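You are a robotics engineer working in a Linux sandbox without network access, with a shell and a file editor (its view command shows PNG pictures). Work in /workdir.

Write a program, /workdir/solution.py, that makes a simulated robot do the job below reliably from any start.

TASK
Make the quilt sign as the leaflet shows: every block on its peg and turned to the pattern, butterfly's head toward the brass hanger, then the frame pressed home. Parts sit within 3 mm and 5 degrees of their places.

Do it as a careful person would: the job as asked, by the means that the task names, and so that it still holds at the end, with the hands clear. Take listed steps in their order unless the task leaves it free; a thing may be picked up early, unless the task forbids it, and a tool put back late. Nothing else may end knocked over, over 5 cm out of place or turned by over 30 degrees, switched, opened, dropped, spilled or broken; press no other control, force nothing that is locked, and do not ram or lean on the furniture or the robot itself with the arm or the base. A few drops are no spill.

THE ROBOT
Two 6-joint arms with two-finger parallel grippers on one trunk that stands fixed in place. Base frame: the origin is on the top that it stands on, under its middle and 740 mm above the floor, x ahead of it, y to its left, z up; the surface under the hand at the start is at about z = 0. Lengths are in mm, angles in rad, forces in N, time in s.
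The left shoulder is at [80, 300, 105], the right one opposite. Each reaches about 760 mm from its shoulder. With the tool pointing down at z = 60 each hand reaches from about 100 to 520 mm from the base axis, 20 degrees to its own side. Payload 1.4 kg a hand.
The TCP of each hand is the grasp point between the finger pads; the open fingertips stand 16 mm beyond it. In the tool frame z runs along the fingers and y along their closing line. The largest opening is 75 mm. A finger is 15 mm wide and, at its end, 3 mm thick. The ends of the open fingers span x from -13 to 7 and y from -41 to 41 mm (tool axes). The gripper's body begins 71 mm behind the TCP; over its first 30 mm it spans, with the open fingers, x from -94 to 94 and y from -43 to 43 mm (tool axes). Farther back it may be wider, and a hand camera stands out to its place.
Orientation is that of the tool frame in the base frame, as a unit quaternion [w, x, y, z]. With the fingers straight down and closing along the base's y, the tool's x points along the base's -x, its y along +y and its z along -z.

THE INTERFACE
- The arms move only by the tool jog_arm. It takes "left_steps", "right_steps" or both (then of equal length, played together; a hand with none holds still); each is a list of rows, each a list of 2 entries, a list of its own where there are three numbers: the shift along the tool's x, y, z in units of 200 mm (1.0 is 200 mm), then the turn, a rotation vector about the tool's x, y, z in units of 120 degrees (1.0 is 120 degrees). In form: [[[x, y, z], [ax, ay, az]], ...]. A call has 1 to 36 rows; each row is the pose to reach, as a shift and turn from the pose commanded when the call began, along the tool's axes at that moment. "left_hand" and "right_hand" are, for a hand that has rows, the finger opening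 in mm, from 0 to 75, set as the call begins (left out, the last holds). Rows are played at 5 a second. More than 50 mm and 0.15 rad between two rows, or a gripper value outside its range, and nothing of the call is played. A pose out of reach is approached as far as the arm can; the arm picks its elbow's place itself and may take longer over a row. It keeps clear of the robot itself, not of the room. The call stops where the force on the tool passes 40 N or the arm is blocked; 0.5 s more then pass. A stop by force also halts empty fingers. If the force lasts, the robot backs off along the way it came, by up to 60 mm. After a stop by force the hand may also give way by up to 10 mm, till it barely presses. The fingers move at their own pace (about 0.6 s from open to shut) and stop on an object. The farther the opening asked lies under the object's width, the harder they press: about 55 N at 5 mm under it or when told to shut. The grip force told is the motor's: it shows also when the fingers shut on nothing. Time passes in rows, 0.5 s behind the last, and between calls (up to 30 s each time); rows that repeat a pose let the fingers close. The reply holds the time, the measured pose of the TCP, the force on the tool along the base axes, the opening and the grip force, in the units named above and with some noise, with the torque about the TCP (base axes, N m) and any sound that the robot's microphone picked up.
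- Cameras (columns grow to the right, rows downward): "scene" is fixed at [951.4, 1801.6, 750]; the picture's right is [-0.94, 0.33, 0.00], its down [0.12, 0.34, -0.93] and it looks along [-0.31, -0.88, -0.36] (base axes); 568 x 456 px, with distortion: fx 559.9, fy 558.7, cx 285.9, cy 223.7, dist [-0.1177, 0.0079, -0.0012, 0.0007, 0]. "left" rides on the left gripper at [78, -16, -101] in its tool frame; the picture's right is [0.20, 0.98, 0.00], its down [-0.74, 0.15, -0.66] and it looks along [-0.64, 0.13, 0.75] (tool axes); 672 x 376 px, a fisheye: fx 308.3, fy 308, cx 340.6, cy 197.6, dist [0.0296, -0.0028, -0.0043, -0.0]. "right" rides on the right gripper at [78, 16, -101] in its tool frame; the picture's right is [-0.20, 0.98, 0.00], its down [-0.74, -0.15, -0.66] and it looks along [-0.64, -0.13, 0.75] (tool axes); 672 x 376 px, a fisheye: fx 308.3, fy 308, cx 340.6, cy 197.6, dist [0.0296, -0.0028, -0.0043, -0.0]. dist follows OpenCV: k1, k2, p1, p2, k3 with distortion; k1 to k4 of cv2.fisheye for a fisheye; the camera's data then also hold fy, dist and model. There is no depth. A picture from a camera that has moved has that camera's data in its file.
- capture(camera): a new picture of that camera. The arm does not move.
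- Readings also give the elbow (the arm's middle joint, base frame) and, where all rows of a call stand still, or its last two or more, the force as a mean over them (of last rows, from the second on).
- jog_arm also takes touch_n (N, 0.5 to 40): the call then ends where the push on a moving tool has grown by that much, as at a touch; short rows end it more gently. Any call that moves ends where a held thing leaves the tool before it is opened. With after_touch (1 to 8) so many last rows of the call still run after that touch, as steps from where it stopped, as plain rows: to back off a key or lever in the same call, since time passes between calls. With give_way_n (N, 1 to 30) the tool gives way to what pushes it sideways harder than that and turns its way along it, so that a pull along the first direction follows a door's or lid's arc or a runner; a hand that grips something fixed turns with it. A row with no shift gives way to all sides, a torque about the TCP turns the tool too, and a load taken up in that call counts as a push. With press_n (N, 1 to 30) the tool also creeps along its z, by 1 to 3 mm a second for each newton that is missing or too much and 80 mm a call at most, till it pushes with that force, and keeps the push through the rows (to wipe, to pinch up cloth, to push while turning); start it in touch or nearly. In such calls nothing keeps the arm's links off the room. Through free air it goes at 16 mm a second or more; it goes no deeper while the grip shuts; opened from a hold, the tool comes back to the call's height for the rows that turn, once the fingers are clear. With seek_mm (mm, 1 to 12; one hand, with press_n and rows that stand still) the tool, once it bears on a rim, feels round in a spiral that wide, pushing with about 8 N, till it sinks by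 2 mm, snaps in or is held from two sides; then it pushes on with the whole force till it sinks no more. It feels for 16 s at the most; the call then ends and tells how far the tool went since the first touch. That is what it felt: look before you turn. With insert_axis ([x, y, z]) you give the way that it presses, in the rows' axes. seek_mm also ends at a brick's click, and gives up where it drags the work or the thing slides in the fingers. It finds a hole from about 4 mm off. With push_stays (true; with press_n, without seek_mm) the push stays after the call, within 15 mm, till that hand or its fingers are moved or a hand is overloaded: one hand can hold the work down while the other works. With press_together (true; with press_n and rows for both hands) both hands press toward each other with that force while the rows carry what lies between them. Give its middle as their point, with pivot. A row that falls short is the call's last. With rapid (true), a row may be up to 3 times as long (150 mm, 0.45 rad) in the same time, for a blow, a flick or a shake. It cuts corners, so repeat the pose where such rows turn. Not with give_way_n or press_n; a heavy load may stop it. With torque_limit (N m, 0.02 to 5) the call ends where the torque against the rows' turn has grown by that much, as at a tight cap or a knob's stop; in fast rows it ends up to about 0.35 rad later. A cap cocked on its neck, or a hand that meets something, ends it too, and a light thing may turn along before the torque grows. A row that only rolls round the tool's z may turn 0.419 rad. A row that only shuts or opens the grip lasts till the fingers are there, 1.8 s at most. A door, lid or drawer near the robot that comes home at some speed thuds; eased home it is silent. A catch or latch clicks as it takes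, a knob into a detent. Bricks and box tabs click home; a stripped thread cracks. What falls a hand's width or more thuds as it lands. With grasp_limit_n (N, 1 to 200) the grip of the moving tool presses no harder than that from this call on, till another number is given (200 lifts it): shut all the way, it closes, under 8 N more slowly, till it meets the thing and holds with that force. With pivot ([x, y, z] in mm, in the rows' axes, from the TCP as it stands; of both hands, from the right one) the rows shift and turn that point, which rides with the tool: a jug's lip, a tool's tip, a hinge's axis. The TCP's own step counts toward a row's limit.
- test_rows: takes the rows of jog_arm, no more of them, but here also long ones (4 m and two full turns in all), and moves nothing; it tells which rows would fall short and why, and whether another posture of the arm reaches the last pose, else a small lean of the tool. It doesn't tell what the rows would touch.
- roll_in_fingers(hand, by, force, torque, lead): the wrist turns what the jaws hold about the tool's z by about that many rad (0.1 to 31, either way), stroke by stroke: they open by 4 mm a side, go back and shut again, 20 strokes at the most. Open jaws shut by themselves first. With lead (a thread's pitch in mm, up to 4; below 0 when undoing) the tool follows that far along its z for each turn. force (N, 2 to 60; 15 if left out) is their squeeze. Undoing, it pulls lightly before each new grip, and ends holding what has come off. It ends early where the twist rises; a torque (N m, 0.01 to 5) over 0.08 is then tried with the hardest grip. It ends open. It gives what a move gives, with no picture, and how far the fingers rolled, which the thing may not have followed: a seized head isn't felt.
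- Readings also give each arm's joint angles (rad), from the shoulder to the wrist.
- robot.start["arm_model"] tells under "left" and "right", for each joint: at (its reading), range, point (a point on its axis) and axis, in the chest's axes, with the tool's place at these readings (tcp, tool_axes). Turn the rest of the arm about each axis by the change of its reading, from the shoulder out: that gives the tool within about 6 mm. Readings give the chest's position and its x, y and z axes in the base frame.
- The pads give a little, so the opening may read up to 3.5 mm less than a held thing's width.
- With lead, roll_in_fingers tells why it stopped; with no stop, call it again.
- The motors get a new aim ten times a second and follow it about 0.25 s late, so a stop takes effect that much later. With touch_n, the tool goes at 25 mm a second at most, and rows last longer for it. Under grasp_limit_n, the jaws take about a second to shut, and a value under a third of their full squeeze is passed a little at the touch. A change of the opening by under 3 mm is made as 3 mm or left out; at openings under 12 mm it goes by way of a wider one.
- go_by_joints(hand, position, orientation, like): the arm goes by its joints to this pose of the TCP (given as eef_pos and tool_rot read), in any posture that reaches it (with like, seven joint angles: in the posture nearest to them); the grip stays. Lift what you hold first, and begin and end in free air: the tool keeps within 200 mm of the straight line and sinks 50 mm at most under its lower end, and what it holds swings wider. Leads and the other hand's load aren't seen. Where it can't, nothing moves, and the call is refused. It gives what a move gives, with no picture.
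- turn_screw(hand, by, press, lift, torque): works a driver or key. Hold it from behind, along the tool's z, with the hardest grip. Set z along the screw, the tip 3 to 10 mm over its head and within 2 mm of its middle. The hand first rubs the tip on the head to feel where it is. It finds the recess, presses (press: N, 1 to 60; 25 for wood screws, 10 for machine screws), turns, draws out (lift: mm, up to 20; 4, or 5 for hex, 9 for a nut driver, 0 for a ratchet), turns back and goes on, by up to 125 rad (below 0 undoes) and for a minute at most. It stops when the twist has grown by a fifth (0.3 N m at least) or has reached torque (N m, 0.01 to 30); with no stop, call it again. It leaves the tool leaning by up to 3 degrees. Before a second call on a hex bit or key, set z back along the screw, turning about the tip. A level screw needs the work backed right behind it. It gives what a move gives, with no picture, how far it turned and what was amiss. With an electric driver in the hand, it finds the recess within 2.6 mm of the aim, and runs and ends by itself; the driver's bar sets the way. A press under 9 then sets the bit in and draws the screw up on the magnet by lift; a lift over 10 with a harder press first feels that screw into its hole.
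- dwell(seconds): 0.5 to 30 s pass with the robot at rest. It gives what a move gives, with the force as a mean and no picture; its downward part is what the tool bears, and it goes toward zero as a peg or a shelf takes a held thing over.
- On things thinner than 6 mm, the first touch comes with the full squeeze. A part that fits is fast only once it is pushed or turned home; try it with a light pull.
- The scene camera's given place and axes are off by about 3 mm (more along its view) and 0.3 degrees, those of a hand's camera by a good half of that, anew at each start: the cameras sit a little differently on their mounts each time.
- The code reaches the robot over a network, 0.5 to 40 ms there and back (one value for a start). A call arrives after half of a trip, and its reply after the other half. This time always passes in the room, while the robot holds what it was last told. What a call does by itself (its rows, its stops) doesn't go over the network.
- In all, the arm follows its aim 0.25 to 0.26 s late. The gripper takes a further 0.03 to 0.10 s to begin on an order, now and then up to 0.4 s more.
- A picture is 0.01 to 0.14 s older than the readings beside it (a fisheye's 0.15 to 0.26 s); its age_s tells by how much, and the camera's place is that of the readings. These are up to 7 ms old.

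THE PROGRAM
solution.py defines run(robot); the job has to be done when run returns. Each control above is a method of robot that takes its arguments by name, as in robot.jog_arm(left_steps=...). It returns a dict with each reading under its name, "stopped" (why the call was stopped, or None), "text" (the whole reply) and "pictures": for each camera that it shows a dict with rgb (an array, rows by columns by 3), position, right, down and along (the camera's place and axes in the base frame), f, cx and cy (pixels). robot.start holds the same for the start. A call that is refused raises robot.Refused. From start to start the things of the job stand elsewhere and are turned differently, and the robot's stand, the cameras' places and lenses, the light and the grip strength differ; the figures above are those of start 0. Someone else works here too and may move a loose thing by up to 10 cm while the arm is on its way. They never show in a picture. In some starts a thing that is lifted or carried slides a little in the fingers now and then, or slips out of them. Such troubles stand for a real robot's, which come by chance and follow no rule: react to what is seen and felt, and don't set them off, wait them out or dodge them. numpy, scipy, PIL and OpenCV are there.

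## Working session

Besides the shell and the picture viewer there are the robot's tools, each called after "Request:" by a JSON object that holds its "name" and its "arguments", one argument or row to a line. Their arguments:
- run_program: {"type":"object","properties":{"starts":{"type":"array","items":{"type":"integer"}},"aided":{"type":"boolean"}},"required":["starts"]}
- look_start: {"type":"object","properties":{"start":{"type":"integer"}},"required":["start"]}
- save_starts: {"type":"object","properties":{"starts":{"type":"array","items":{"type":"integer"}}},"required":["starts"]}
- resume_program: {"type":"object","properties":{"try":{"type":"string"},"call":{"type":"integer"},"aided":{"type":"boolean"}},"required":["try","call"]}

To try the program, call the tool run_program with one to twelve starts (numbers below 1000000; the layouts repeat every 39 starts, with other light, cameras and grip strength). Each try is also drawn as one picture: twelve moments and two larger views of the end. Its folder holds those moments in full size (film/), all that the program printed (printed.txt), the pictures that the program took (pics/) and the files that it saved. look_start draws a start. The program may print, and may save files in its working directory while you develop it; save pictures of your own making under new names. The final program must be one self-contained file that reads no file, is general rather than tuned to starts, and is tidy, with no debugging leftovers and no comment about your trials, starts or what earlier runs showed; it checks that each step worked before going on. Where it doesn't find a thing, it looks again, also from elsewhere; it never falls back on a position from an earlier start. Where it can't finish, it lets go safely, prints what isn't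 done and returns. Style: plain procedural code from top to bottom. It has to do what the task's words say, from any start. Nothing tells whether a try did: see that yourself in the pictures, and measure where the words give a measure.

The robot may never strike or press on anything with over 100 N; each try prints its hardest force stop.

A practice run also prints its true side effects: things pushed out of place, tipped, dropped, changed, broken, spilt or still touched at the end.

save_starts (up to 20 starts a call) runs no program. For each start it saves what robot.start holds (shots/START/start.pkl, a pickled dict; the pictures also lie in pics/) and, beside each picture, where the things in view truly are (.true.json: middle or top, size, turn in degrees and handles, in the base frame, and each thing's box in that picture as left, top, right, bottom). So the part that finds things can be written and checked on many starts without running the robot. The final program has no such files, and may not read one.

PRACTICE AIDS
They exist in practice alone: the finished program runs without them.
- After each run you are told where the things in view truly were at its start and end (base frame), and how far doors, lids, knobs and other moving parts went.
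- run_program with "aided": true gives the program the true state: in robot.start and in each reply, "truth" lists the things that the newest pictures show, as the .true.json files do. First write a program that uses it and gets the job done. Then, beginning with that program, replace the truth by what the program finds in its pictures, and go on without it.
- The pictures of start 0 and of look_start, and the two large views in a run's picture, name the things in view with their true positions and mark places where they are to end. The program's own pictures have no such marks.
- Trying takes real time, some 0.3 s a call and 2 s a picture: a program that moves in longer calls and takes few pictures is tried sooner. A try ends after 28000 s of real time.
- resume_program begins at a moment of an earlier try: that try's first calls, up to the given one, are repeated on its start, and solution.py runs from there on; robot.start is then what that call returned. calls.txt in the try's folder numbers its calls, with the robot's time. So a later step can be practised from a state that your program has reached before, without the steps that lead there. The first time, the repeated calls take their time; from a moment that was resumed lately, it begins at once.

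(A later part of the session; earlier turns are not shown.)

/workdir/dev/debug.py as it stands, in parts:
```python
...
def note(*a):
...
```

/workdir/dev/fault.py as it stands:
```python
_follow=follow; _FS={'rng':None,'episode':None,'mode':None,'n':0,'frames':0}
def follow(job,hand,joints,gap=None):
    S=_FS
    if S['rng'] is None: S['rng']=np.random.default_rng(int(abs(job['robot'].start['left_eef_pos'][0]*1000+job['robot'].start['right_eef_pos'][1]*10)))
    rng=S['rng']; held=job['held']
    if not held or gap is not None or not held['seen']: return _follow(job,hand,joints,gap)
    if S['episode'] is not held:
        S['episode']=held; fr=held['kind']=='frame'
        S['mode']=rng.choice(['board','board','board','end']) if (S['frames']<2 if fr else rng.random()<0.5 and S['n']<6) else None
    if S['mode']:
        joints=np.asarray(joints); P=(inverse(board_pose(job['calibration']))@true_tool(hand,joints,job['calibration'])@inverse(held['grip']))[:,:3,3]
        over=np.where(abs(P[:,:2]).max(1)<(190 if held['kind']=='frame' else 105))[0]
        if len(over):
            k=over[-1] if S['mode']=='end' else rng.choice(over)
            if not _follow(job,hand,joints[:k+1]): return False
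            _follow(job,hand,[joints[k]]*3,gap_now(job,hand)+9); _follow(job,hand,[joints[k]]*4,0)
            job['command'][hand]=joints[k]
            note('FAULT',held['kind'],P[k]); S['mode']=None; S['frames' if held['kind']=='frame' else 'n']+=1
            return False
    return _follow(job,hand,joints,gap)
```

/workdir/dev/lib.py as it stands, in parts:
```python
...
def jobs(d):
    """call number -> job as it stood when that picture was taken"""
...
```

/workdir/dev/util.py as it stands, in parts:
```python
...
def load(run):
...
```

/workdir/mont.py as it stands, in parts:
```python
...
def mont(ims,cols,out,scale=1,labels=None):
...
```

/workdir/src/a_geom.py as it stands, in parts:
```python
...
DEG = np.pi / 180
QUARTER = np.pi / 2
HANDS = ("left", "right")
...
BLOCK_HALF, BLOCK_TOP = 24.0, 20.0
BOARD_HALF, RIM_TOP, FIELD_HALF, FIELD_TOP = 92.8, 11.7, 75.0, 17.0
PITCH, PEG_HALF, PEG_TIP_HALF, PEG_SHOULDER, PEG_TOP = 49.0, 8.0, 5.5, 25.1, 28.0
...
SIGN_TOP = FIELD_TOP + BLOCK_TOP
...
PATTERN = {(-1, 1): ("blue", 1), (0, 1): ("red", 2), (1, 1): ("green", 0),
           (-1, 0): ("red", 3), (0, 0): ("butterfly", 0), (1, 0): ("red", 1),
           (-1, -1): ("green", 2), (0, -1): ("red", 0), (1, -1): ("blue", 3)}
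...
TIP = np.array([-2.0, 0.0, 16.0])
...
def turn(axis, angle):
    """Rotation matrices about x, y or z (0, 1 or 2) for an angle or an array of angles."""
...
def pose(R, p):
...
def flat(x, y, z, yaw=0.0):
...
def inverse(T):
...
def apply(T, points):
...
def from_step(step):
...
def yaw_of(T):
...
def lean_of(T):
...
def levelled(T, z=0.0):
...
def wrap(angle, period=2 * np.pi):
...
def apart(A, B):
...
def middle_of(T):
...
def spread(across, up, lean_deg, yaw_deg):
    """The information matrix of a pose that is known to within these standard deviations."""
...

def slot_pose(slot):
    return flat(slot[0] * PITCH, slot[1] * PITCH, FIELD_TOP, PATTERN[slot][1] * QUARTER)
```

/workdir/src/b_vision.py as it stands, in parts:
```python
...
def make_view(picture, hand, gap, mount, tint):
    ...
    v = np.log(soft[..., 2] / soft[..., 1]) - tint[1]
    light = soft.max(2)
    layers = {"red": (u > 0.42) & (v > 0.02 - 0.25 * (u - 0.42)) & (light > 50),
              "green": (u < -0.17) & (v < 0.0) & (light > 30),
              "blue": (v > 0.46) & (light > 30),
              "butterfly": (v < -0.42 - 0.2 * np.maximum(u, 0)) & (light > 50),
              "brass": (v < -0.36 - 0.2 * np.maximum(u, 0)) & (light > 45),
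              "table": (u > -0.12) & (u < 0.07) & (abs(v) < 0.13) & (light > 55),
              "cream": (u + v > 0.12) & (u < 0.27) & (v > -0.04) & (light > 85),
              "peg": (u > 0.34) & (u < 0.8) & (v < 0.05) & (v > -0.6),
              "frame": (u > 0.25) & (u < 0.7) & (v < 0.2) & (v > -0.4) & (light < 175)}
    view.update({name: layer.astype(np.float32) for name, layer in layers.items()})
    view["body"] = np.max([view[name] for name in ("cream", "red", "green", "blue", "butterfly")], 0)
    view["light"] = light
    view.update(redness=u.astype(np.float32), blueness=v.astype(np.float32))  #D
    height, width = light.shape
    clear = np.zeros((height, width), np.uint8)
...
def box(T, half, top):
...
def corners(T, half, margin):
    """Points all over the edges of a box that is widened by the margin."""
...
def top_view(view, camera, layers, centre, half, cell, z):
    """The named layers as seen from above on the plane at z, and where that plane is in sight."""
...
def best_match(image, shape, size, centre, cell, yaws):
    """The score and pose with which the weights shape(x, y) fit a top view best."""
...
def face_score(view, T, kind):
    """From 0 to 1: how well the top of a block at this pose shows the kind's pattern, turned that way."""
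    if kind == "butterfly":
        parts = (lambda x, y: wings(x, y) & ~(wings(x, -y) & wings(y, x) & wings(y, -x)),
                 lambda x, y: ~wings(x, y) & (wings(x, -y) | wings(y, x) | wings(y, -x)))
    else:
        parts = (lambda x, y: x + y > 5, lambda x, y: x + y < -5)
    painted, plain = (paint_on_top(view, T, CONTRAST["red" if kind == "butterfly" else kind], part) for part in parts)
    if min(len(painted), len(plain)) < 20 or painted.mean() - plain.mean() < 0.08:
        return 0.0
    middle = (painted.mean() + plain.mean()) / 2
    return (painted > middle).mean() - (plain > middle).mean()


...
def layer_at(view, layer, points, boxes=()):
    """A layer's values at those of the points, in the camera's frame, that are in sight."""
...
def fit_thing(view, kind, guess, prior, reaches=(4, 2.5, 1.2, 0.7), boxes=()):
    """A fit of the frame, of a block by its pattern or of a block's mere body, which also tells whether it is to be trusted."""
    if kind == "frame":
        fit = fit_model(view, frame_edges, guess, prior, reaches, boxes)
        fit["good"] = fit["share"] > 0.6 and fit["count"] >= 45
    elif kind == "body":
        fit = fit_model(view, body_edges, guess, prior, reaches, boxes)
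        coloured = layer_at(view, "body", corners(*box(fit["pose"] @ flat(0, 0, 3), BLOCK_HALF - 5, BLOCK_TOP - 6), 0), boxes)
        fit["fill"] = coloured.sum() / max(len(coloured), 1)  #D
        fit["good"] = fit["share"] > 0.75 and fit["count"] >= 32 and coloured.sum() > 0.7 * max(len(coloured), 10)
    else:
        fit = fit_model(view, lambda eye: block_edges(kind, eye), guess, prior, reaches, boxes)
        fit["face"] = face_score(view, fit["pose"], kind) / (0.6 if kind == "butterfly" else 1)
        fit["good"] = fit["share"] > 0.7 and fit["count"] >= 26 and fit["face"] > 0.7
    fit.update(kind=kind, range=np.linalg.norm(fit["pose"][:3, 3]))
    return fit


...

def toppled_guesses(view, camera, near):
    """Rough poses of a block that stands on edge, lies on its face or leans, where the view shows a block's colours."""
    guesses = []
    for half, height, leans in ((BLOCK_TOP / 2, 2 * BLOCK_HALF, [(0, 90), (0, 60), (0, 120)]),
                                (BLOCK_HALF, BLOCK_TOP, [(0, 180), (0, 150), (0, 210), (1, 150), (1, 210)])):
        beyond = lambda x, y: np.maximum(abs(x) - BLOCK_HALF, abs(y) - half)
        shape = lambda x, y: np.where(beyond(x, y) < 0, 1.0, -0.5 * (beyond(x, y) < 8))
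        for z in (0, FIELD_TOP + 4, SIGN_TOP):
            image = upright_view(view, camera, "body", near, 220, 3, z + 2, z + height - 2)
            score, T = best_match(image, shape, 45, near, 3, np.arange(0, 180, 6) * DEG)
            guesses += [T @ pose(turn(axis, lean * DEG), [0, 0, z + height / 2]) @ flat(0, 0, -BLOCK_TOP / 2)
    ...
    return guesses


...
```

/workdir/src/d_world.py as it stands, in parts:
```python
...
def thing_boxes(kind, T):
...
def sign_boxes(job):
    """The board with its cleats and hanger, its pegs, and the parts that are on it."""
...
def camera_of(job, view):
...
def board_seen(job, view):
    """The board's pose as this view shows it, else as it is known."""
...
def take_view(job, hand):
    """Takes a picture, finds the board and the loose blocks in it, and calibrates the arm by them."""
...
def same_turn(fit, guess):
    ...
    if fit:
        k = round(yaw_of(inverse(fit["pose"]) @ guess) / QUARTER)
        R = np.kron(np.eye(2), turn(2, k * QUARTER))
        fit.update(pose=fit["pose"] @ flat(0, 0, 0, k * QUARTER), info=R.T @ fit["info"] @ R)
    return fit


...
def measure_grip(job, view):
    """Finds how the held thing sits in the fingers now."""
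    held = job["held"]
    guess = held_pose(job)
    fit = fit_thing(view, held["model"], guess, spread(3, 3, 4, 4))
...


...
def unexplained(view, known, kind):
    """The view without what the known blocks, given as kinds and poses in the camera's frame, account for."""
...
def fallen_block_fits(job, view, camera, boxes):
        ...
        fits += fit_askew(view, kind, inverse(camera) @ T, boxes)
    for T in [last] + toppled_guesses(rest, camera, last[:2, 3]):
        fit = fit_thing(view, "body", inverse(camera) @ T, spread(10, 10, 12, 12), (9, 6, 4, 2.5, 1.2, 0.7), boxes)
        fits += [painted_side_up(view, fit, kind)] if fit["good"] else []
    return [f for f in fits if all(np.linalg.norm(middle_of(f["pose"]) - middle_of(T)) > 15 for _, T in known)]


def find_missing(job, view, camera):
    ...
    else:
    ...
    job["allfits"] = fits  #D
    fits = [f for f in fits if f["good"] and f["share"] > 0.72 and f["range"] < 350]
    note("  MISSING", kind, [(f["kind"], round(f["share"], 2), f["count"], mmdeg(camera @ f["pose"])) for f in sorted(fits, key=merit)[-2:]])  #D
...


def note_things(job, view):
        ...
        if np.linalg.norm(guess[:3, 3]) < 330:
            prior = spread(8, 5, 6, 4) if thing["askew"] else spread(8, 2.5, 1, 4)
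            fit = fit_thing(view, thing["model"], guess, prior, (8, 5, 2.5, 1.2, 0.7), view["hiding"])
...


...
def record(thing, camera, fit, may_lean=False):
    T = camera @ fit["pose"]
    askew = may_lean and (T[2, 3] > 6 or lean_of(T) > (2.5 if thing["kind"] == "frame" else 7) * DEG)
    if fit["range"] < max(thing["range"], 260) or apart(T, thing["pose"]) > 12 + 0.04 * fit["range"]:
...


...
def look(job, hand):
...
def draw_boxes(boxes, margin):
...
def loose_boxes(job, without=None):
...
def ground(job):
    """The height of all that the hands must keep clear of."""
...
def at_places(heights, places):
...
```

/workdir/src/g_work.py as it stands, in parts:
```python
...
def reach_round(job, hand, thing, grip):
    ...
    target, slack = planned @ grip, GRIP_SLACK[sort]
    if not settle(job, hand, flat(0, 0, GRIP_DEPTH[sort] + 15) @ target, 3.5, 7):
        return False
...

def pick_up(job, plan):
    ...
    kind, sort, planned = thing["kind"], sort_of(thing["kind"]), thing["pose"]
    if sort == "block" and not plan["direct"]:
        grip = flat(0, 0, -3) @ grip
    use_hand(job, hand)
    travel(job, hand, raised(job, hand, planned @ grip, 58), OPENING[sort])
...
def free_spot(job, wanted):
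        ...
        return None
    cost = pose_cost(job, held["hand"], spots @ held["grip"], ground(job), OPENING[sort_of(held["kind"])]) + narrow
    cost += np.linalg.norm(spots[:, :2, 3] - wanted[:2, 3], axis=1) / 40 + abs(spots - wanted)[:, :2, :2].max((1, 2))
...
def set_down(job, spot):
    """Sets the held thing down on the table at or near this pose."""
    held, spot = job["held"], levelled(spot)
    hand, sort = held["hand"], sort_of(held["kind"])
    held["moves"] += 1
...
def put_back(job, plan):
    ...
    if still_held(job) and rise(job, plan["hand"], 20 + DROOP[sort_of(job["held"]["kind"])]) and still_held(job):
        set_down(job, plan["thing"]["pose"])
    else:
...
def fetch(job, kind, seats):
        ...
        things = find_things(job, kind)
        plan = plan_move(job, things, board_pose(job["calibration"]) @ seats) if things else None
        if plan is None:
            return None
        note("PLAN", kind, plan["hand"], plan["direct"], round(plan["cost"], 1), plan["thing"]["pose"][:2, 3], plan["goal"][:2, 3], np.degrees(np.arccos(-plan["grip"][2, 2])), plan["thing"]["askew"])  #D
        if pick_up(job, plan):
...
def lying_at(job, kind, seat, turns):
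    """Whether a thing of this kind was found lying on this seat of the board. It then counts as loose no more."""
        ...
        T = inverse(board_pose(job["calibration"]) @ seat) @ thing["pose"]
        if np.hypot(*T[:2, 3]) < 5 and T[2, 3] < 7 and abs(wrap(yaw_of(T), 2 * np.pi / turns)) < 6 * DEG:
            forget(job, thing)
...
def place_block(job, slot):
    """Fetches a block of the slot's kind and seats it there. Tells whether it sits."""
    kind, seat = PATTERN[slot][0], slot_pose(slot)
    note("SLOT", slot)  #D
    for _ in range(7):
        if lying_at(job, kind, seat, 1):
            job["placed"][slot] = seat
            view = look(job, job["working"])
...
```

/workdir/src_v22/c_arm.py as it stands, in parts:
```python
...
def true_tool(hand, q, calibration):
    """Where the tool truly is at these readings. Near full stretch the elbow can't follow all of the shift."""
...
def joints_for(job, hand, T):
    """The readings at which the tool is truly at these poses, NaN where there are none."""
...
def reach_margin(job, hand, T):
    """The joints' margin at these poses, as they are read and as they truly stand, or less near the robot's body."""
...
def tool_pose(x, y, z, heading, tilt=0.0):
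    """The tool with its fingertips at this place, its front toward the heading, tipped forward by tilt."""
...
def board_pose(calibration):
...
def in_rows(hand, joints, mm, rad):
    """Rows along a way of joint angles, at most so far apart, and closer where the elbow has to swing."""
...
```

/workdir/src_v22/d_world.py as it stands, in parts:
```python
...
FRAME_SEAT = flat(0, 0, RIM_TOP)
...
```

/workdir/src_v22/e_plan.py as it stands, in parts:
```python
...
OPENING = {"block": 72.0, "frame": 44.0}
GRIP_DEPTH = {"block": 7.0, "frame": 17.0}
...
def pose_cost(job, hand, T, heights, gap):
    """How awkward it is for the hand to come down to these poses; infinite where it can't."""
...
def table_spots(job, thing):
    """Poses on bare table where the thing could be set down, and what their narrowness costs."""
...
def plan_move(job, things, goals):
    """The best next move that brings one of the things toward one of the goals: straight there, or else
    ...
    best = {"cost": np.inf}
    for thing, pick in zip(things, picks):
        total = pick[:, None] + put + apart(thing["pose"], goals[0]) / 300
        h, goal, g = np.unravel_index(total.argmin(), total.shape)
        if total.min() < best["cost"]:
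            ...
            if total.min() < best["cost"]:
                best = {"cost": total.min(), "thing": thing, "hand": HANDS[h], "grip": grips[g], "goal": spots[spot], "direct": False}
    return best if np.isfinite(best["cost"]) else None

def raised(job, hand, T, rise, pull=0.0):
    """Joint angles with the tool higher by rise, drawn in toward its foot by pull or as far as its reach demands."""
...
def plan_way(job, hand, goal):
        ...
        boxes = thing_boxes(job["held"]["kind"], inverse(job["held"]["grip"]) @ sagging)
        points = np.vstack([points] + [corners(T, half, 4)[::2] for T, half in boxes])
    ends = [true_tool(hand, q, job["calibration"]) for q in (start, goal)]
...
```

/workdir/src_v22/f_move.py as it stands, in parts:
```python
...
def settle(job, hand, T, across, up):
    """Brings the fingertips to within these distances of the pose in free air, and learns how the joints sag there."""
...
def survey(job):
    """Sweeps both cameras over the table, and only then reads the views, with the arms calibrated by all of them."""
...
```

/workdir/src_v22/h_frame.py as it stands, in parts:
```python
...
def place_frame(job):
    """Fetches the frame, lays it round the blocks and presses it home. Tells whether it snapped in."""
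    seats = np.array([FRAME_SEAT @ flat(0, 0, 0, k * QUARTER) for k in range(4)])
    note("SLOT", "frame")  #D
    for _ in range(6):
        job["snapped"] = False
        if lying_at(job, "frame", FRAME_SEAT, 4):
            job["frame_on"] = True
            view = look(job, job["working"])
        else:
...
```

View /workdir/v/b.png

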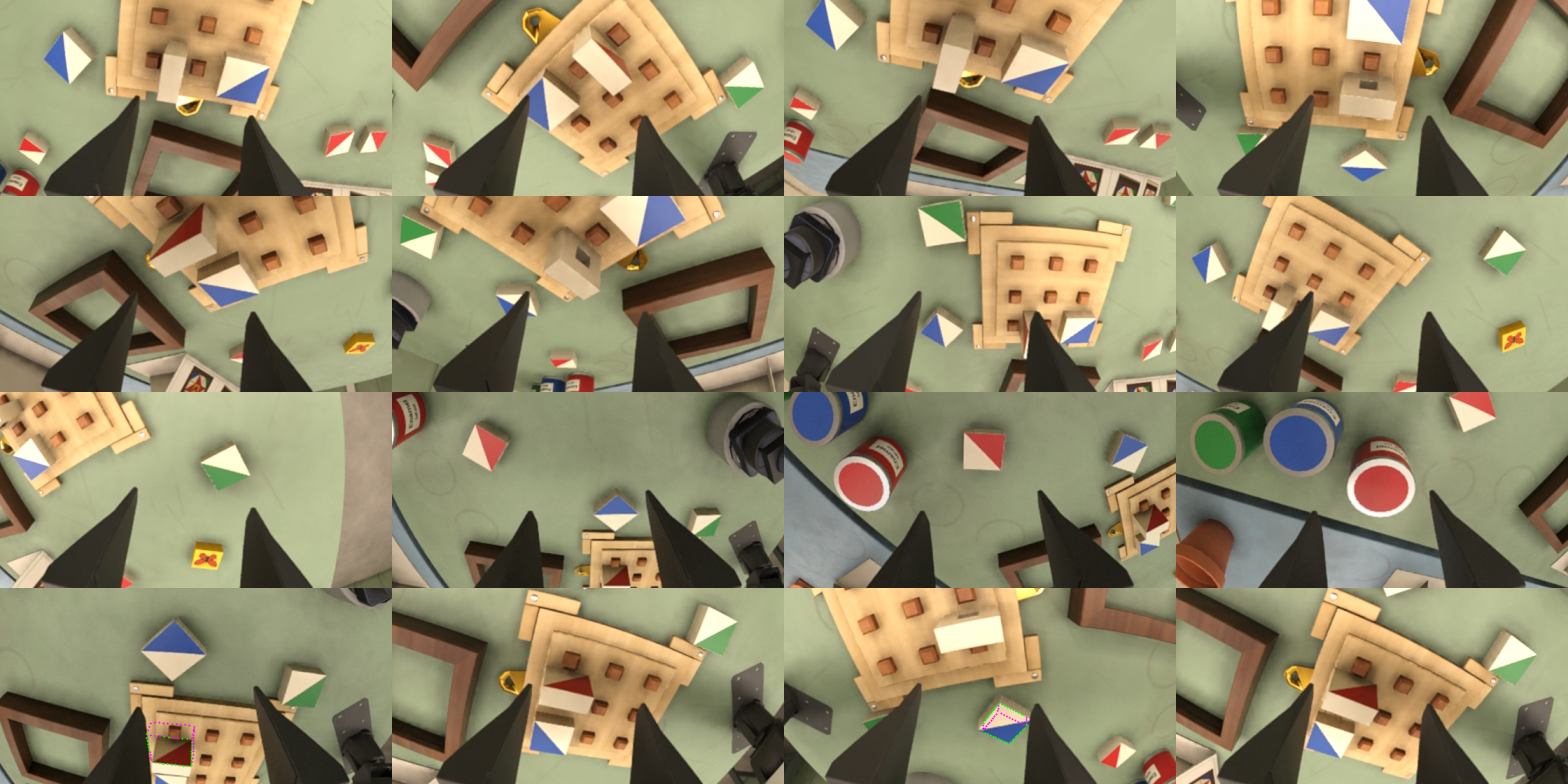

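View /workdir/v/a.png

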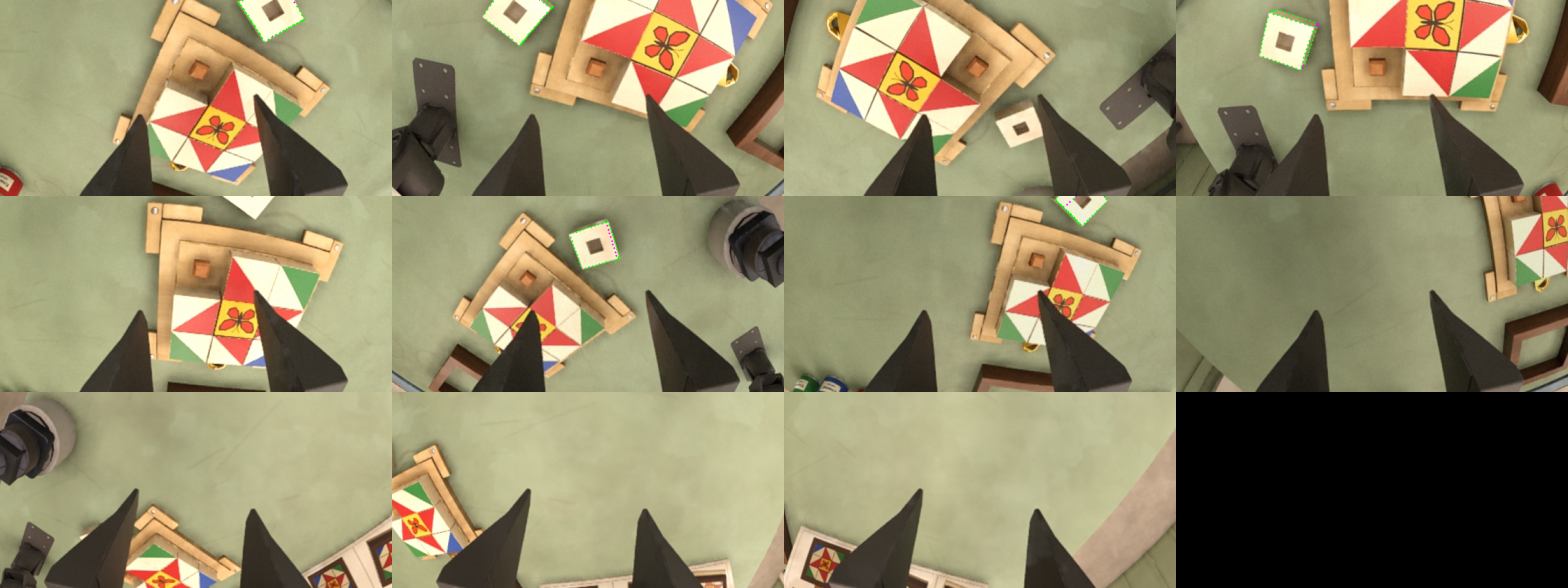

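```bash
cd /workdir && python3 - <<'EOF'
def sub(f, a, b, n=1):
    s=open(f).read(); assert s.count(a)>=1, (f,a); assert n is None or s.count(a)==n,(f,a,s.count(a)); open(f,'w').write(s.replace(a,b))
V='src/b_vision.py'
s=open(V).read()
i=s.index('def toppled_guesses')
s=s[:i]+'''def fit_toppled(view, camera, near, boxes):
    """Fits of a block's body that stands on edge, lies on its face or leans, where the view shows a block's colours."""
    fits, middle = [], flat(0, 0, BLOCK_TOP / 2)
    for half, height, upright, axes in ((BLOCK_TOP / 2, 2 * BLOCK_HALF, QUARTER, (0,)), (BLOCK_HALF, BLOCK_TOP, np.pi, (0, 1))):
        beyond = lambda x, y: np.maximum(abs(x) - BLOCK_HALF, abs(y) - half)
        shape = lambda x, y: np.where(beyond(x, y) < 0, 1.0, -0.4 * (beyond(x, y) < 6))
        leans = [np.eye(3)] + [turn(axis, angle * DEG) for axis in axes for angle in (-28, 28)]
        for z in (0, FIELD_TOP, PEG_TOP, SIGN_TOP):
            layer, clear = top_view(view, camera, ["body"], near, 220, 3, z + height)
            score, T = best_match(layer[..., 0] * clear, shape, 45, near, 3, np.arange(0, 180, 6) * DEG)
            for lean in leans if score > 0.25 else []:
                R, level = lean @ turn(0, upright), lean is leans[0]
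                prior = np.kron(np.eye(2), R.T) @ (spread(8, 2, 1.5, 12) if level else spread(10, 10, 12, 12)) @ np.kron(np.eye(2), R)
                guess = inverse(camera) @ T @ pose(R, [0, 0, z + height / 2]) @ inverse(middle)
                fit = fit_thing(view, "body", guess, prior, (9, 6, 4, 2.5, 1.2, 0.7), boxes)
                fits.append(dict(fit, share=fit["share"] - 0.1 * (not level)))
    return fits


def painted_side_up(view, fit, kind):
    """Turns the fit of a block's body over where its paint says so. It isn't trusted unless a broad side is in sight."""
    over = pose(turn(0, np.pi), [0, 0, BLOCK_TOP])
    T = max([fit["pose"], fit["pose"] @ over], key=lambda T: inverse(T)[2, 3])
    face = np.array([[x, y, BLOCK_TOP] for x in range(-18, 19, 4) for y in range(-18, 19, 4)])
    paint = layer_at(view, "red" if kind == "butterfly" else kind, apply(T, face))
    in_sight = len(paint) > 70 and inverse(T)[2, 3] - BLOCK_TOP > 0.12 * fit["range"]
    fit["paint"] = paint.mean() if len(paint) else -1  #D
    return dict(fit, pose=T if paint.sum() > 15 else T @ over, good=fit["good"] and in_sight)
'''
open(V,'w').write(s)
sub(V,'coloured.sum() > 0.7 * max(len(coloured), 10)','coloured.sum() > 0.3 * max(len(coloured), 10)')
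W='src/d_world.py'
sub(W,'''    for T in [last] + toppled_guesses(rest, camera, last[:2, 3]):
        fit = fit_thing(view, "body", inverse(camera) @ T, spread(10, 10, 12, 12), (9, 6, 4, 2.5, 1.2, 0.7), boxes)
        fits += [painted_side_up(view, fit, kind)] if fit["good"] else []
    return [f for f in fits if all(np.linalg.norm(middle_of(f["pose"]) - middle_of(T)) > 15 for _, T in known)]
''','''    fits += [painted_side_up(view, fit, kind) for fit in fit_toppled(rest, camera, last[:2, 3], boxes)]
    return [f for f in fits if all(np.linalg.norm(middle_of(f["pose"]) - middle_of(T)) > 15 for _, T in known)
            and -5 < corners(*box(camera @ f["pose"], BLOCK_HALF, BLOCK_TOP), 0)[:, 2].min() < SIGN_TOP + 8]
''')
EOF
cd dev;  python3 t_fm.py 022_start26 368 390 blue;  python3 t_fm.py 022_start3 100 112 green; python3 t_fm.py 022_start21 74 150 red
```

```text
368 1.2s odd [([166.0, -117.0, 10.0], 180)] n=16 -- body sh0.71 c31 [ 163. -123.   32.] paint0.00
371 1.2s odd [([166.0, -117.0, 10.0], 180)] n=28 -- body sh0.62 c32 [  83. -214.   29.] paint0.00
374 1.2s odd [([166.0, -117.0, 10.0], 180)] n=26 body sh0.92 c46 r267 fill0.83 paint0.00 err[-1.  0. -2.] lean180/180
377 1.2s odd [([166.0, -117.0, 10.0], 180)] n=21 body sh0.84 c61 r229 fill1.00 paint0.00 err[ 0. -1. -1.] lean179/180
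380 0.6s odd [([166.0, -117.0, 10.0], 180)] n=13 -- body sh0.44 c36 [ 429. -149.   57.] paint0.00
383 1.1s odd [([166.0, -117.0, 10.0], 180)] n=16 body sh0.94 c63 r264 fill1.00 paint0.00 err[-0. -1.  0.] lean179/180
386 1.1s odd [([166.0, -117.0, 10.0], 180)] n=23 -- body sh0.89 c31 [ 166. -118.   10.] paint0.00
389 0.4s odd [([166.0, -117.0, 10.0], 180)] n=5 -- blue sh0.08 c5 [ 256. -150.   27.] paint0.00
100 1.2s odd [([286.0, 85.0, 24.0], 90)] n=22 -- body sh1.00 c48 [286.  84.  24.] paint0.00
103 1.1s odd [([286.0, 85.0, 24.0], 90)] n=25 body sh0.94 c57 r265 fill0.81 paint0.00 err[ 0. -1. -1.] lean90/90
106 1.5s odd [([286.0, 85.0, 24.0], 90)] n=27 body sh1.00 c36 r213 fill0.92 paint0.00 err[ 1.  0. -0.] lean90/90
109 1.0s odd [([286.0, 85.0, 24.0], 90)] n=25 -- body sh0.60 c30 [412. 206.  38.] paint0.00
112 0.9s odd [([286.0, 85.0, 24.0], 90)] n=15 -- green sh0.16 c9 [357. 120.  40.] paint0.00
74 1.3s odd [([302.0, 85.0, 41.0], 90)] n=13 -- body sh0.93 c45 [302.  86.  42.] paint0.00
77 1.2s odd [([302.0, 85.0, 41.0], 90)] n=31 body sh0.85 c58 r189 fill0.67 paint0.00 err[ 1. -0. -1.] lean90/90
80 0.8s odd [([302.0, 85.0, 41.0], 90)] n=22 -- body sh0.91 c44 [303.  83.  41.] paint0.00
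83 1.0s odd [([302.0, 85.0, 41.0], 90)] n=31 body sh0.76 c42 r212 fill0.52 paint0.00 err[-0.  0.  0.] lean89/90
86 0.9s odd [([302.0, 85.0, 41.0], 90)] n=18 body sh0.89 c60 r175 fill0.44 paint0.05 err[ 1. -0. -0.] lean90/90
89 1.0s odd [([302.0, 85.0, 41.0], 90)] n=31 -- body sh0.72 c47 [303.  84.  40.] paint0.00
92 1.2s odd [([302.0, 85.0, 41.0], 90)] n=17 -- body sh0.71 c26 [369. 127.  21.] paint0.00
96 0.9s odd [([302.0, 85.0, 41.0], 90)] n=17 -- body sh0.53 c28 [343. 143.  40.] paint0.00
99 0.9s odd [([302.0, 85.0, 41.0], 90)] n=16 -- body sh0.80 c27 [365. 127.  22.] paint0.00
104 1.5s odd [([302.0, 85.0, 41.0], 90)] n=38 -- red sh0.70 c42 [281.  57.  52.] paint0.00
107 1.4s odd [([302.0, 85.0, 41.0], 90)] n=35 -- body sh0.69 c38 [343. 107.  45.] paint0.00
110 0.5s odd [([302.0, 85.0, 41.0], 90)] n=9 -- body sh0.32 c26 [492.  -0.  52.] paint0.00
113 1.3s odd [([302.0, 85.0, 41.0], 90)] n=27 red sh0.73 c34 r253 fill0.00 paint0.00 err[-23. -26.  15.] lean7/90
118 1.0s odd [([302.0, 85.0, 41.0], 90)] n=22 body sh0.88 c58 r216 fill0.60 paint0.24 err[-1. -1. -1.] lean90/90
121 1.0s odd [([302.0, 85.0, 41.0], 90)] n=13 -- red sh0.00 c0 [286.  68.  27.] paint0.00
124 1.3s odd [([302.0, 85.0, 41.0], 90)] n=43 body sh0.79 c55 r209 fill0.57 paint0.39 err[ 1.  0. -1.] lean90/90
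127 1.0s odd [([302.0, 85.0, 41.0], 90)] n=25 -- body sh0.74 c53 [302.  84.  41.] paint0.00
130 1.0s odd [([302.0, 85.0, 41.0], 90)] n=20 -- body sh0.77 c51 [303.  84.  40.] paint0.00
135 1.4s odd [([302.0, 85.0, 41.0], 90)] n=45 body sh0.85 c58 r208 fill0.46 paint0.34 err[ 1.  2. -1.] lean90/90
138 1.4s odd [([302.0, 85.0, 41.0], 90)] n=36 -- red sh0.68 c42 [281.  55.  53.] paint0.00
141 1.4s odd [([302.0, 85.0, 41.0], 90)] n=37 -- body sh0.54 c42 [348. 125.  33.] paint0.00
144 0.5s odd [([302.0, 85.0, 41.0], 90)] n=6 -- body sh0.32 c28 [491. -15.  54.] paint0.00
149 1.0s odd [([302.0, 85.0, 41.0], 90)] n=18 -- body sh0.48 c39 [210.   3.  31.] paint0.00
```

```bash
cd /workdir && python3 - <<'EOF'
def sub(f, a, b, n=1):
    s=open(f).read(); assert s.count(a)>=1, (f,a); assert n is None or s.count(a)==n,(f,a,s.count(a)); open(f,'w').write(s.replace(a,b))
V='src/b_vision.py'
s=open(V).read()
i=s.index('    face = np.array([[x, y, BLOCK_TOP] for x in range(-18')
s=s[:i]+'''    painted = max(face_score(view, T @ flat(0, 0, 0, k * QUARTER), kind) for k in range(4)) > 0.7
    fit["paint"] = max(face_score(view, T @ flat(0, 0, 0, k * QUARTER), kind) for k in range(4))  #D
    return dict(fit, pose=T if painted else T @ over, good=fit["good"] and inverse(T)[2, 3] - BLOCK_TOP > 0.12 * fit["range"])
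'''
open(V,'w').write(s)
sub(V,'''    return (painted > middle).mean() - (plain > middle).mean()''','''    return ((painted > middle).mean() - (plain > middle).mean()) / (0.6 if kind == "butterfly" else 1)''')
sub(V,'''face_score(view, fit["pose"], kind) / (0.6 if kind == "butterfly" else 1)''','''face_score(view, fit["pose"], kind)''')
sub(V,'"""From 0 to 1: how well','"""From 0 to about 1: how well')
W='src/d_world.py'
sub(W,'''    return [f for f in fits if all(np.linalg.norm(middle_of(f["pose"]) - middle_of(T)) > 15 for _, T in known)
            and -5 < corners(*box(camera @ f["pose"], BLOCK_HALF, BLOCK_TOP), 0)[:, 2].min() < SIGN_TOP + 8]
''','''    return [f for f in fits if all(np.linalg.norm(middle_of(f["pose"]) - middle_of(T)) > 15 for _, T in known)]


def borne(job, kind, T):
    """Whether a thing at this pose is neither sunk in the table nor afloat over all that is known."""
    points = np.vstack([corners(B, half, 0) for B, half in thing_boxes(kind, T)])
    return -6 < points[:, 2].min() < at_places(draw_boxes(sign_boxes(job) + loose_boxes(job), 2), points).max() + 8
''')
sub(W,'''f["share"] > 0.72 and f["range"] < 350]''','''f["share"] > 0.72 and f["range"] < 350 and borne(job, kind, camera @ f["pose"])]''')
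EOF
cat > dev/t_tp.py <<'EOF'
from lib import *
ims=[]
for d,ns in (('022_start21',[83,89]),('022_start26',[368,371,386]),('022_start3',[100])):
    J=jobs('/workdir/runs/'+d)
    for n in ns:
        job=J[n]; h=job['hand']; 
        for t in job['loose']: t.setdefault('model',t['kind'])
        v=take_view(job,h); cam=camera_of(job,v); B=inverse(cam)@board_seen(job,v)
        known = [(PATTERN[slot][0], B @ T) for slot, T in job["placed"].items()]+[(t["kind"], inverse(cam) @ t["measured"]) for t in job["loose"] if t["kind"] != "frame"]
        r=unexplained(v,known,job['missing']['kind'])
        ims+=[v['image'].astype(np.uint8)[...,::-1],np.dstack([r['body']*r['clear']*255]*3).astype(np.uint8)]
mont(ims,4,'/workdir/v/a.png',0.6)
EOF
cd dev; python3 t_fm.py 022_start21 74 135 red | grep -v -- '--'; python3 t_tp.py
```

```text
77 0.8s odd [([302.0, 85.0, 41.0], 90)] n=40 body sh0.85 c58 r189 fill0.67 paint1.00 err[ 1. -0. -1.] lean90/90
83 0.8s odd [([302.0, 85.0, 41.0], 90)] n=42 body sh0.76 c42 r212 fill0.52 paint0.00 err[-0.  0.  0.] lean89/90
86 0.8s odd [([302.0, 85.0, 41.0], 90)] n=26 body sh0.89 c60 r175 fill0.44 paint1.00 err[ 1. -0. -0.] lean90/90
118 0.8s odd [([302.0, 85.0, 41.0], 90)] n=34 body sh0.88 c58 r216 fill0.60 paint1.00 err[-1. -1. -1.] lean90/90
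124 1.1s odd [([302.0, 85.0, 41.0], 90)] n=53 body sh0.79 c55 r209 fill0.57 paint1.00 err[ 1.  0. -1.] lean90/90
135 1.1s odd [([302.0, 85.0, 41.0], 90)] n=55 body sh0.85 c58 r208 fill0.46 paint1.00 err[ 1.  2. -1.] lean90/90
```

View /workdir/v/a.png

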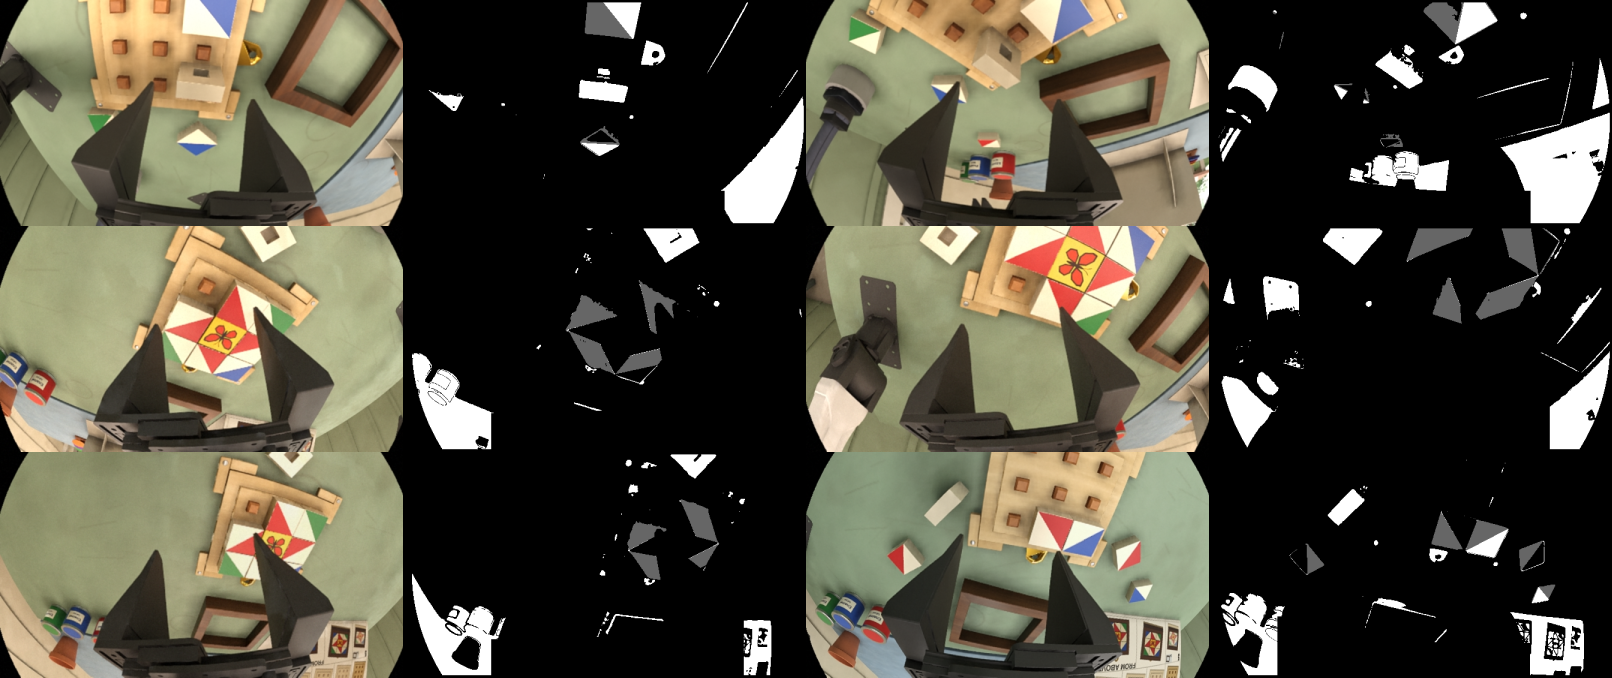

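```bash
cd /workdir && python3 - <<'EOF'
def sub(f, a, b, n=1):
    s=open(f).read(); assert s.count(a)>=1, (f,a); assert n is None or s.count(a)==n,(f,a,s.count(a)); open(f,'w').write(s.replace(a,b))
V='src/b_vision.py'
sub(V,'(u < 0.27) & (v > -0.04) & (light > 85)','(u < 0.27) & (v > -0.04) & (v < 0.3) & (light > 110)')
s=open(V).read()
i=s.index('def fit_toppled'); j=s.index('def painted_side_up')
s=s[:i]+'''def patches(view, camera, near, z, half):
    """The poses of the two patches of a block's colours at this height that are most like a face of this half width."""
    beyond = lambda x, y: np.maximum(abs(x) - BLOCK_HALF, abs(y) - half)
    shape = lambda x, y: np.where(beyond(x, y) < 0, 1.0, -0.4 * (beyond(x, y) < 6))
    layer, clear = top_view(view, camera, ["body"], near, 222, 3, z)
    image, found = layer[..., 0] * clear, []
    for _ in range(2):
        score, T = best_match(image, shape, 45, near, 3, np.arange(0, 180, 6) * DEG)
        found += [T] if score > 0.25 else []
        cv2.circle(image, np.round((T[:2, 3] - near + 222) / 3).astype(int).tolist(), 12, 0, -1)
    return found


def fit_toppled(view, camera, near, boxes):
    """Fits of a block's body that stands on edge, lies on its face or leans. Level ones count for more."""
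    fits = []
    for half, height, angle, axes in ((BLOCK_TOP / 2, 2 * BLOCK_HALF, QUARTER, (0,)), (BLOCK_HALF, BLOCK_TOP, np.pi, (0, 1))):
        leans = [(0, 0)] + [(axis, lean * DEG) for axis in axes for lean in (-28, 28)]
        for z in (0, FIELD_TOP, PEG_TOP, SIGN_TOP):
            for T in patches(view, camera, near, z + height, half):
                for axis, lean in leans:
                    R = turn(axis, lean) @ turn(0, angle)
                    guess = inverse(camera) @ T @ pose(R, [0, 0, z + height / 2]) @ flat(0, 0, -BLOCK_TOP / 2)
                    prior = spread(10, 10, 12, 12) if lean else turned(spread(8, 2, 1.5, 12), R)
                    fit = fit_thing(view, "body", guess, prior, (9, 6, 4, 2.5, 1.2, 0.7), boxes)
                    fits.append(dict(fit, share=fit["share"] - (0.1 if lean else 0)))
    return fits


'''+s[j:]
open(V,'w').write(s)
sub('src/a_geom.py','''def slot_pose(''','''def turned(info, R):
    """The information matrix of a pose after its axes have been turned by R."""
    return np.kron(np.eye(2), R.T) @ info @ np.kron(np.eye(2), R)


def slot_pose(''')
W='src/d_world.py'
sub(W,'''        R = np.kron(np.eye(2), turn(2, k * QUARTER))
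        fit.update(pose=fit["pose"] @ flat(0, 0, 0, k * QUARTER), info=R.T @ fit["info"] @ R)''','''        fit.update(pose=fit["pose"] @ flat(0, 0, 0, k * QUARTER), info=turned(fit["info"], turn(2, k * QUARTER)))''')
sub(W,'''    askew = may_lean and (T[2, 3] > 6 or''','''    askew = fit["kind"] == "body" or may_lean and (T[2, 3] > 6 or''')
sub(W,'''prior = spread(8, 5, 6, 4) if thing["askew"]''','''prior = spread(6, 5, 4, 4) if thing["askew"]''')
P='src/e_plan.py'
sub(P,'''    for thing, pick in zip(things, picks):
        total = pick[:, None] + put + apart(thing["pose"], goals[0]) / 300
''','''    for thing, pick in zip(things, picks):
        total = pick[:, None] + put + apart(thing["pose"], goals[0]) / 300 + 20 * (thing["askew"] and thing["kind"] != "frame")
''')
sub(P,'''def raised(job''','''def plan_righting(job, thing):
    """A move that tips a toppled block toward face up: from its face onto an edge, or so far that it falls right. Or None."""
    heights, gap, (spots, narrow) = ground(job), OPENING["block"], table_spots(job, thing)
    quarters, slants = (a.ravel() for a in np.meshgrid(np.arange(4) * QUARTER, np.arange(-180, 180, 5) * DEG))
    grips = tool_pose(0, 0, BLOCK_TOP / 2, quarters, slants)
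    picks, best = thing["pose"] @ grips, {"cost": np.inf}
    tipped = np.arccos(-picks[:, 2, 2].clip(-1, 1))
    for hand in HANDS if len(spots) else []:
        pick = pose_cost(job, hand, picks, heights, gap) + np.where(tipped < 46 * DEG, 8 * tipped ** 2, np.inf)
        for tilt in np.array([-40, -20, 0, 20, 35, 45]) * DEG:
            lean = abs(wrap(slants - tilt))
            on_edge = (abs(lean - QUARTER) < 12 * DEG) & (lean_of(thing["pose"]) > 120 * DEG)
            total = pick + np.where(lean < 46 * DEG, 6 * lean, np.where(on_edge, 20 + 15 * abs(lean - QUARTER), np.inf))
            g = total.argmin()
            put = tool_pose(0, 0, BLOCK_HALF * np.sin(lean[g]) + BLOCK_TOP / 2 * abs(np.cos(lean[g])), 0, tilt)
            cost = total[g] + pose_cost(job, hand, spots @ put, heights, gap) + 4 * tilt ** 2 + 2 * narrow
            cost += np.linalg.norm(spots[:, :2, 3] - thing["pose"][:2, 3], axis=1) / 100
            if cost.min() < best["cost"]:
                best = {"cost": cost.min(), "thing": thing, "hand": hand, "grip": grips[g], "direct": False,
                        "goal": spots[cost.argmin()] @ put @ inverse(grips[g])}
    return best if np.isfinite(best["cost"]) else None


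def raised(job''')
sub(P,'''[corners(T, half, 4)[::2] for T, half in boxes]''','''[corners(T, half, 4) for T, half in boxes]''')
G='src/g_work.py'
sub(G,'''    if not settle(job, hand, flat(0, 0, GRIP_DEPTH[sort] + 15) @ target, 3.5, 7):''','''    top = max(corners(T, half, 0)[:, 2].max() for T, half in thing_boxes(thing["kind"], planned))
    if not settle(job, hand, flat(0, 0, min(top + 14 - apply(target, TIP)[2], 45)) @ target, 3.5, 7):''')
sub(G,'''    if sort == "block" and not plan["direct"]:
        grip = flat(0, 0, -3) @ grip
''','')
sub(P,'''"hand": HANDS[h], "grip": grips[g], "goal": spots[spot], "direct": False}''','''"hand": HANDS[h], "goal": spots[spot], "direct": False,
                        "grip": flat(0, 0, 0 if thing["kind"] == "frame" else -3) @ grips[g]}''')
sub(G,'''    cost = pose_cost(job, held["hand"], spots @ held["grip"], ground(job)''','''    spots = spots @ inverse(levelled(wanted)) @ wanted
    cost = pose_cost(job, held["hand"], spots @ held["grip"], ground(job)''')
sub(G,'''    held, spot = job["held"], levelled(spot)
''','''    held = job["held"]
''')
sub(G,'''set_down(job, plan["thing"]["pose"])''','''set_down(job, levelled(plan["thing"]["pose"]))''')
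sub(G,'''        plan = plan_move(job, things, board_pose(job["calibration"]) @ seats) if things else None
        if plan is None:
            return None
''','''        if not things:
            return None
        toppled = things[0]["model"] == "body" or lean_of(things[0]["pose"]) > 40 * DEG
        plan = plan_righting(job, things[0]) if toppled else plan_move(job, things, board_pose(job["calibration"]) @ seats)
        if plan is None:
            return None
''')
EOF
cd dev; for a in "022_start21 74 135 red" "022_start26 368 390 blue" "022_start3 100 112 green"; do python3 t_fm.py $a | grep -v -- '--'; done
```

```text
77 2.6s odd [([302.0, 85.0, 41.0], 90)] n=57 body sh0.88 c60 r189 fill0.67 paint1.00 err[ 1. -0. -0.] lean90/90
83 1.3s odd [([302.0, 85.0, 41.0], 90)] n=48 body sh0.76 c42 r212 fill0.50 paint0.00 err[-0.  0.  0.] lean89/90
86 1.8s odd [([302.0, 85.0, 41.0], 90)] n=55 body sh0.89 c60 r175 fill0.44 paint1.00 err[ 1. -0. -0.] lean90/90
118 2.1s odd [([302.0, 85.0, 41.0], 90)] n=54 body sh0.88 c58 r216 fill0.60 paint1.00 err[-1. -1. -1.] lean90/90
121 2.7s odd [([302.0, 85.0, 41.0], 90)] n=59 body sh0.81 c44 r185 fill0.56 paint0.00 err[ 1. -1.  1.] lean90/90
124 2.7s odd [([302.0, 85.0, 41.0], 90)] n=70 body sh0.79 c55 r209 fill0.57 paint1.00 err[ 1.  0. -1.] lean90/90
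135 3.1s odd [([302.0, 85.0, 41.0], 90)] n=72 body sh0.85 c58 r208 fill0.46 paint1.00 err[ 1.  2. -1.] lean90/90
368 1.1s odd [([166.0, -117.0, 10.0], 180)] n=42 body sh1.00 c35 r225 fill1.00 paint0.29 err[-0.  2. -3.] lean176/180
371 1.1s odd [([166.0, -117.0, 10.0], 180)] n=41 body sh1.00 c40 r217 fill1.00 paint0.00 err[ 0. -1. -1.] lean178/180
374 1.8s odd [([166.0, -117.0, 10.0], 180)] n=70 body sh0.92 c46 r267 fill0.83 paint0.00 err[-1.  0. -2.] lean180/180
377 1.1s odd [([166.0, -117.0, 10.0], 180)] n=40 body sh0.94 c61 r227 fill1.00 paint0.00 err[ 1. -1.  1.] lean179/180
383 1.6s odd [([166.0, -117.0, 10.0], 180)] n=46 body sh0.94 c63 r264 fill1.00 paint0.00 err[-0. -1.  0.] lean179/180
386 1.3s odd [([166.0, -117.0, 10.0], 180)] n=49 body sh0.78 c35 r261 fill1.00 paint0.00 err[-1. -7. 17.] lean153/180
103 1.2s odd [([286.0, 85.0, 24.0], 90)] n=47 body sh0.94 c57 r265 fill0.79 paint0.00 err[ 0. -1. -1.] lean90/90
106 1.4s odd [([286.0, 85.0, 24.0], 90)] n=59 body sh1.00 c36 r213 fill0.92 paint0.00 err[ 1.  0. -0.] lean90/90
```

```bash
cd /workdir && python3 - <<'EOF'
def sub(f, a, b, n=1):
    s=open(f).read(); assert s.count(a)>=1, (f,a); assert n is None or s.count(a)==n,(f,a,s.count(a)); open(f,'w').write(s.replace(a,b))
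G='src/g_work.py'
sub(G,'''np.hypot(*T[:2, 3]) < 5 and T[2, 3] < 7 and abs(wrap(yaw_of(T), 2 * np.pi / turns)) < 6 * DEG:''','''np.hypot(*T[:2, 3]) < 5 and T[2, 3] < 11 and lean_of(T) < 12 * DEG and abs(wrap(yaw_of(T), 2 * np.pi / turns)) < 7 * DEG:''')
sub(G,'''    kind, seat = PATTERN[slot][0], slot_pose(slot)
    note("SLOT", slot)  #D
    for _ in range(7):
        if lying_at(job, kind, seat, 1):
''','''    kind, seat, found_there = PATTERN[slot][0], slot_pose(slot), False
    note("SLOT", slot)  #D
    for _ in range(8):
        found_there = not found_there and lying_at(job, kind, seat, 1)
        if found_there:
''')
H='src/h_frame.py'
sub(H,'''    seats = np.array([FRAME_SEAT @ flat(0, 0, 0, k * QUARTER) for k in range(4)])
''','''    seats, found_there = np.array([FRAME_SEAT @ flat(0, 0, 0, k * QUARTER) for k in range(4)]), False
''')
sub(H,'''        job["snapped"] = False
        if lying_at(job, "frame", FRAME_SEAT, 4):
''','''        job["snapped"] = False
        found_there = not found_there and lying_at(job, "frame", FRAME_SEAT, 4)
        if found_there:
''')
F='dev/fault.py'
sub(F,"rng.choice(['board','board','board','end']) if (S['frames']<2 if fr else rng.random()<0.5 and S['n']<6)","rng.choice(['board','board','end'] if fr else ['board','tumble','tumble','end']) if (S['frames']<2 if fr else rng.random()<0.5 and S['n']<6)")
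sub(F,'''            _follow(job,hand,[joints[k]]*3,gap_now''','''            if S['mode']=='tumble':
                T=flat(0,0,15)@true_tool(hand,joints[k],job['calibration']); o=T@from_step(np.r_[0,0,0,0,rng.choice([-1,1])*rng.uniform(25,45)*DEG,0])
                if reach_margin(job,hand,o)>0 and -o[2,2]>0.6:
                    q=joints_for(job,hand,o); _follow(job,hand,in_rows(hand,[joints[k],joints_for(job,hand,T),q],20,0.1)); joints=joints.copy(); joints[k]=q
            _follow(job,hand,[joints[k]]*3,gap_now''')
EOF
cat > dev/t_rt.py <<'EOF'
from lib import *
import time
for d,n in (('022_start21',77),('022_start26',371),('022_start3',103)):
    dd='/workdir/runs/'+d; job=jobs(dd)[n]
    job['heights']=pickle.load(open(dd+'/survey.pkl','rb'))['heights']
    for t in job['loose']: t.setdefault('model',t['kind'])
    look(job,job['hand']); t=[t for t in job['loose'] if t['model']=='body'][0]
    t0=time.time(); p=plan_righting(job,t)
    print(d,round(time.time()-t0,1),p and (p['hand'],round(p['cost'],1),'pick tilt',np.degrees(np.arccos(-(t['pose']@p['grip'])[2,2])).round(),'put tilt',np.degrees(np.arccos(-(p['goal']@p['grip'])[2,2])).round(),'lean',np.degrees(lean_of(p['goal'])).round(),middle_of(p['goal']),corners(*box(p['goal'],24,20),0)[:,2].min().round(1)))
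EOF
cd dev && python3 t_rt.py && cd .. && ./build.sh dev/logwrap.py dev/debug.py dev/fault.py
```

```text
022_start21 0.3 ('right', np.float64(8.2), 'pick tilt', np.float64(20.0), 'put tilt', np.float64(40.0), 'lean', np.float64(30.0), array([ 300.  , -100.  ,   20.66]), np.float64(-0.0))
022_start26 0.7 ('left', np.float64(39.0), 'pick tilt', np.float64(40.0), 'put tilt', np.float64(40.0), 'lean', np.float64(100.0), array([100.  , -75.  ,  25.37]), np.float64(0.0))
022_start3 0.4 ('left', np.float64(7.5), 'pick tilt', np.float64(20.0), 'put tilt', np.float64(40.0), 'lean', np.float64(30.0), array([225.  ,  25.  ,  20.66]), np.float64(-0.0))
```

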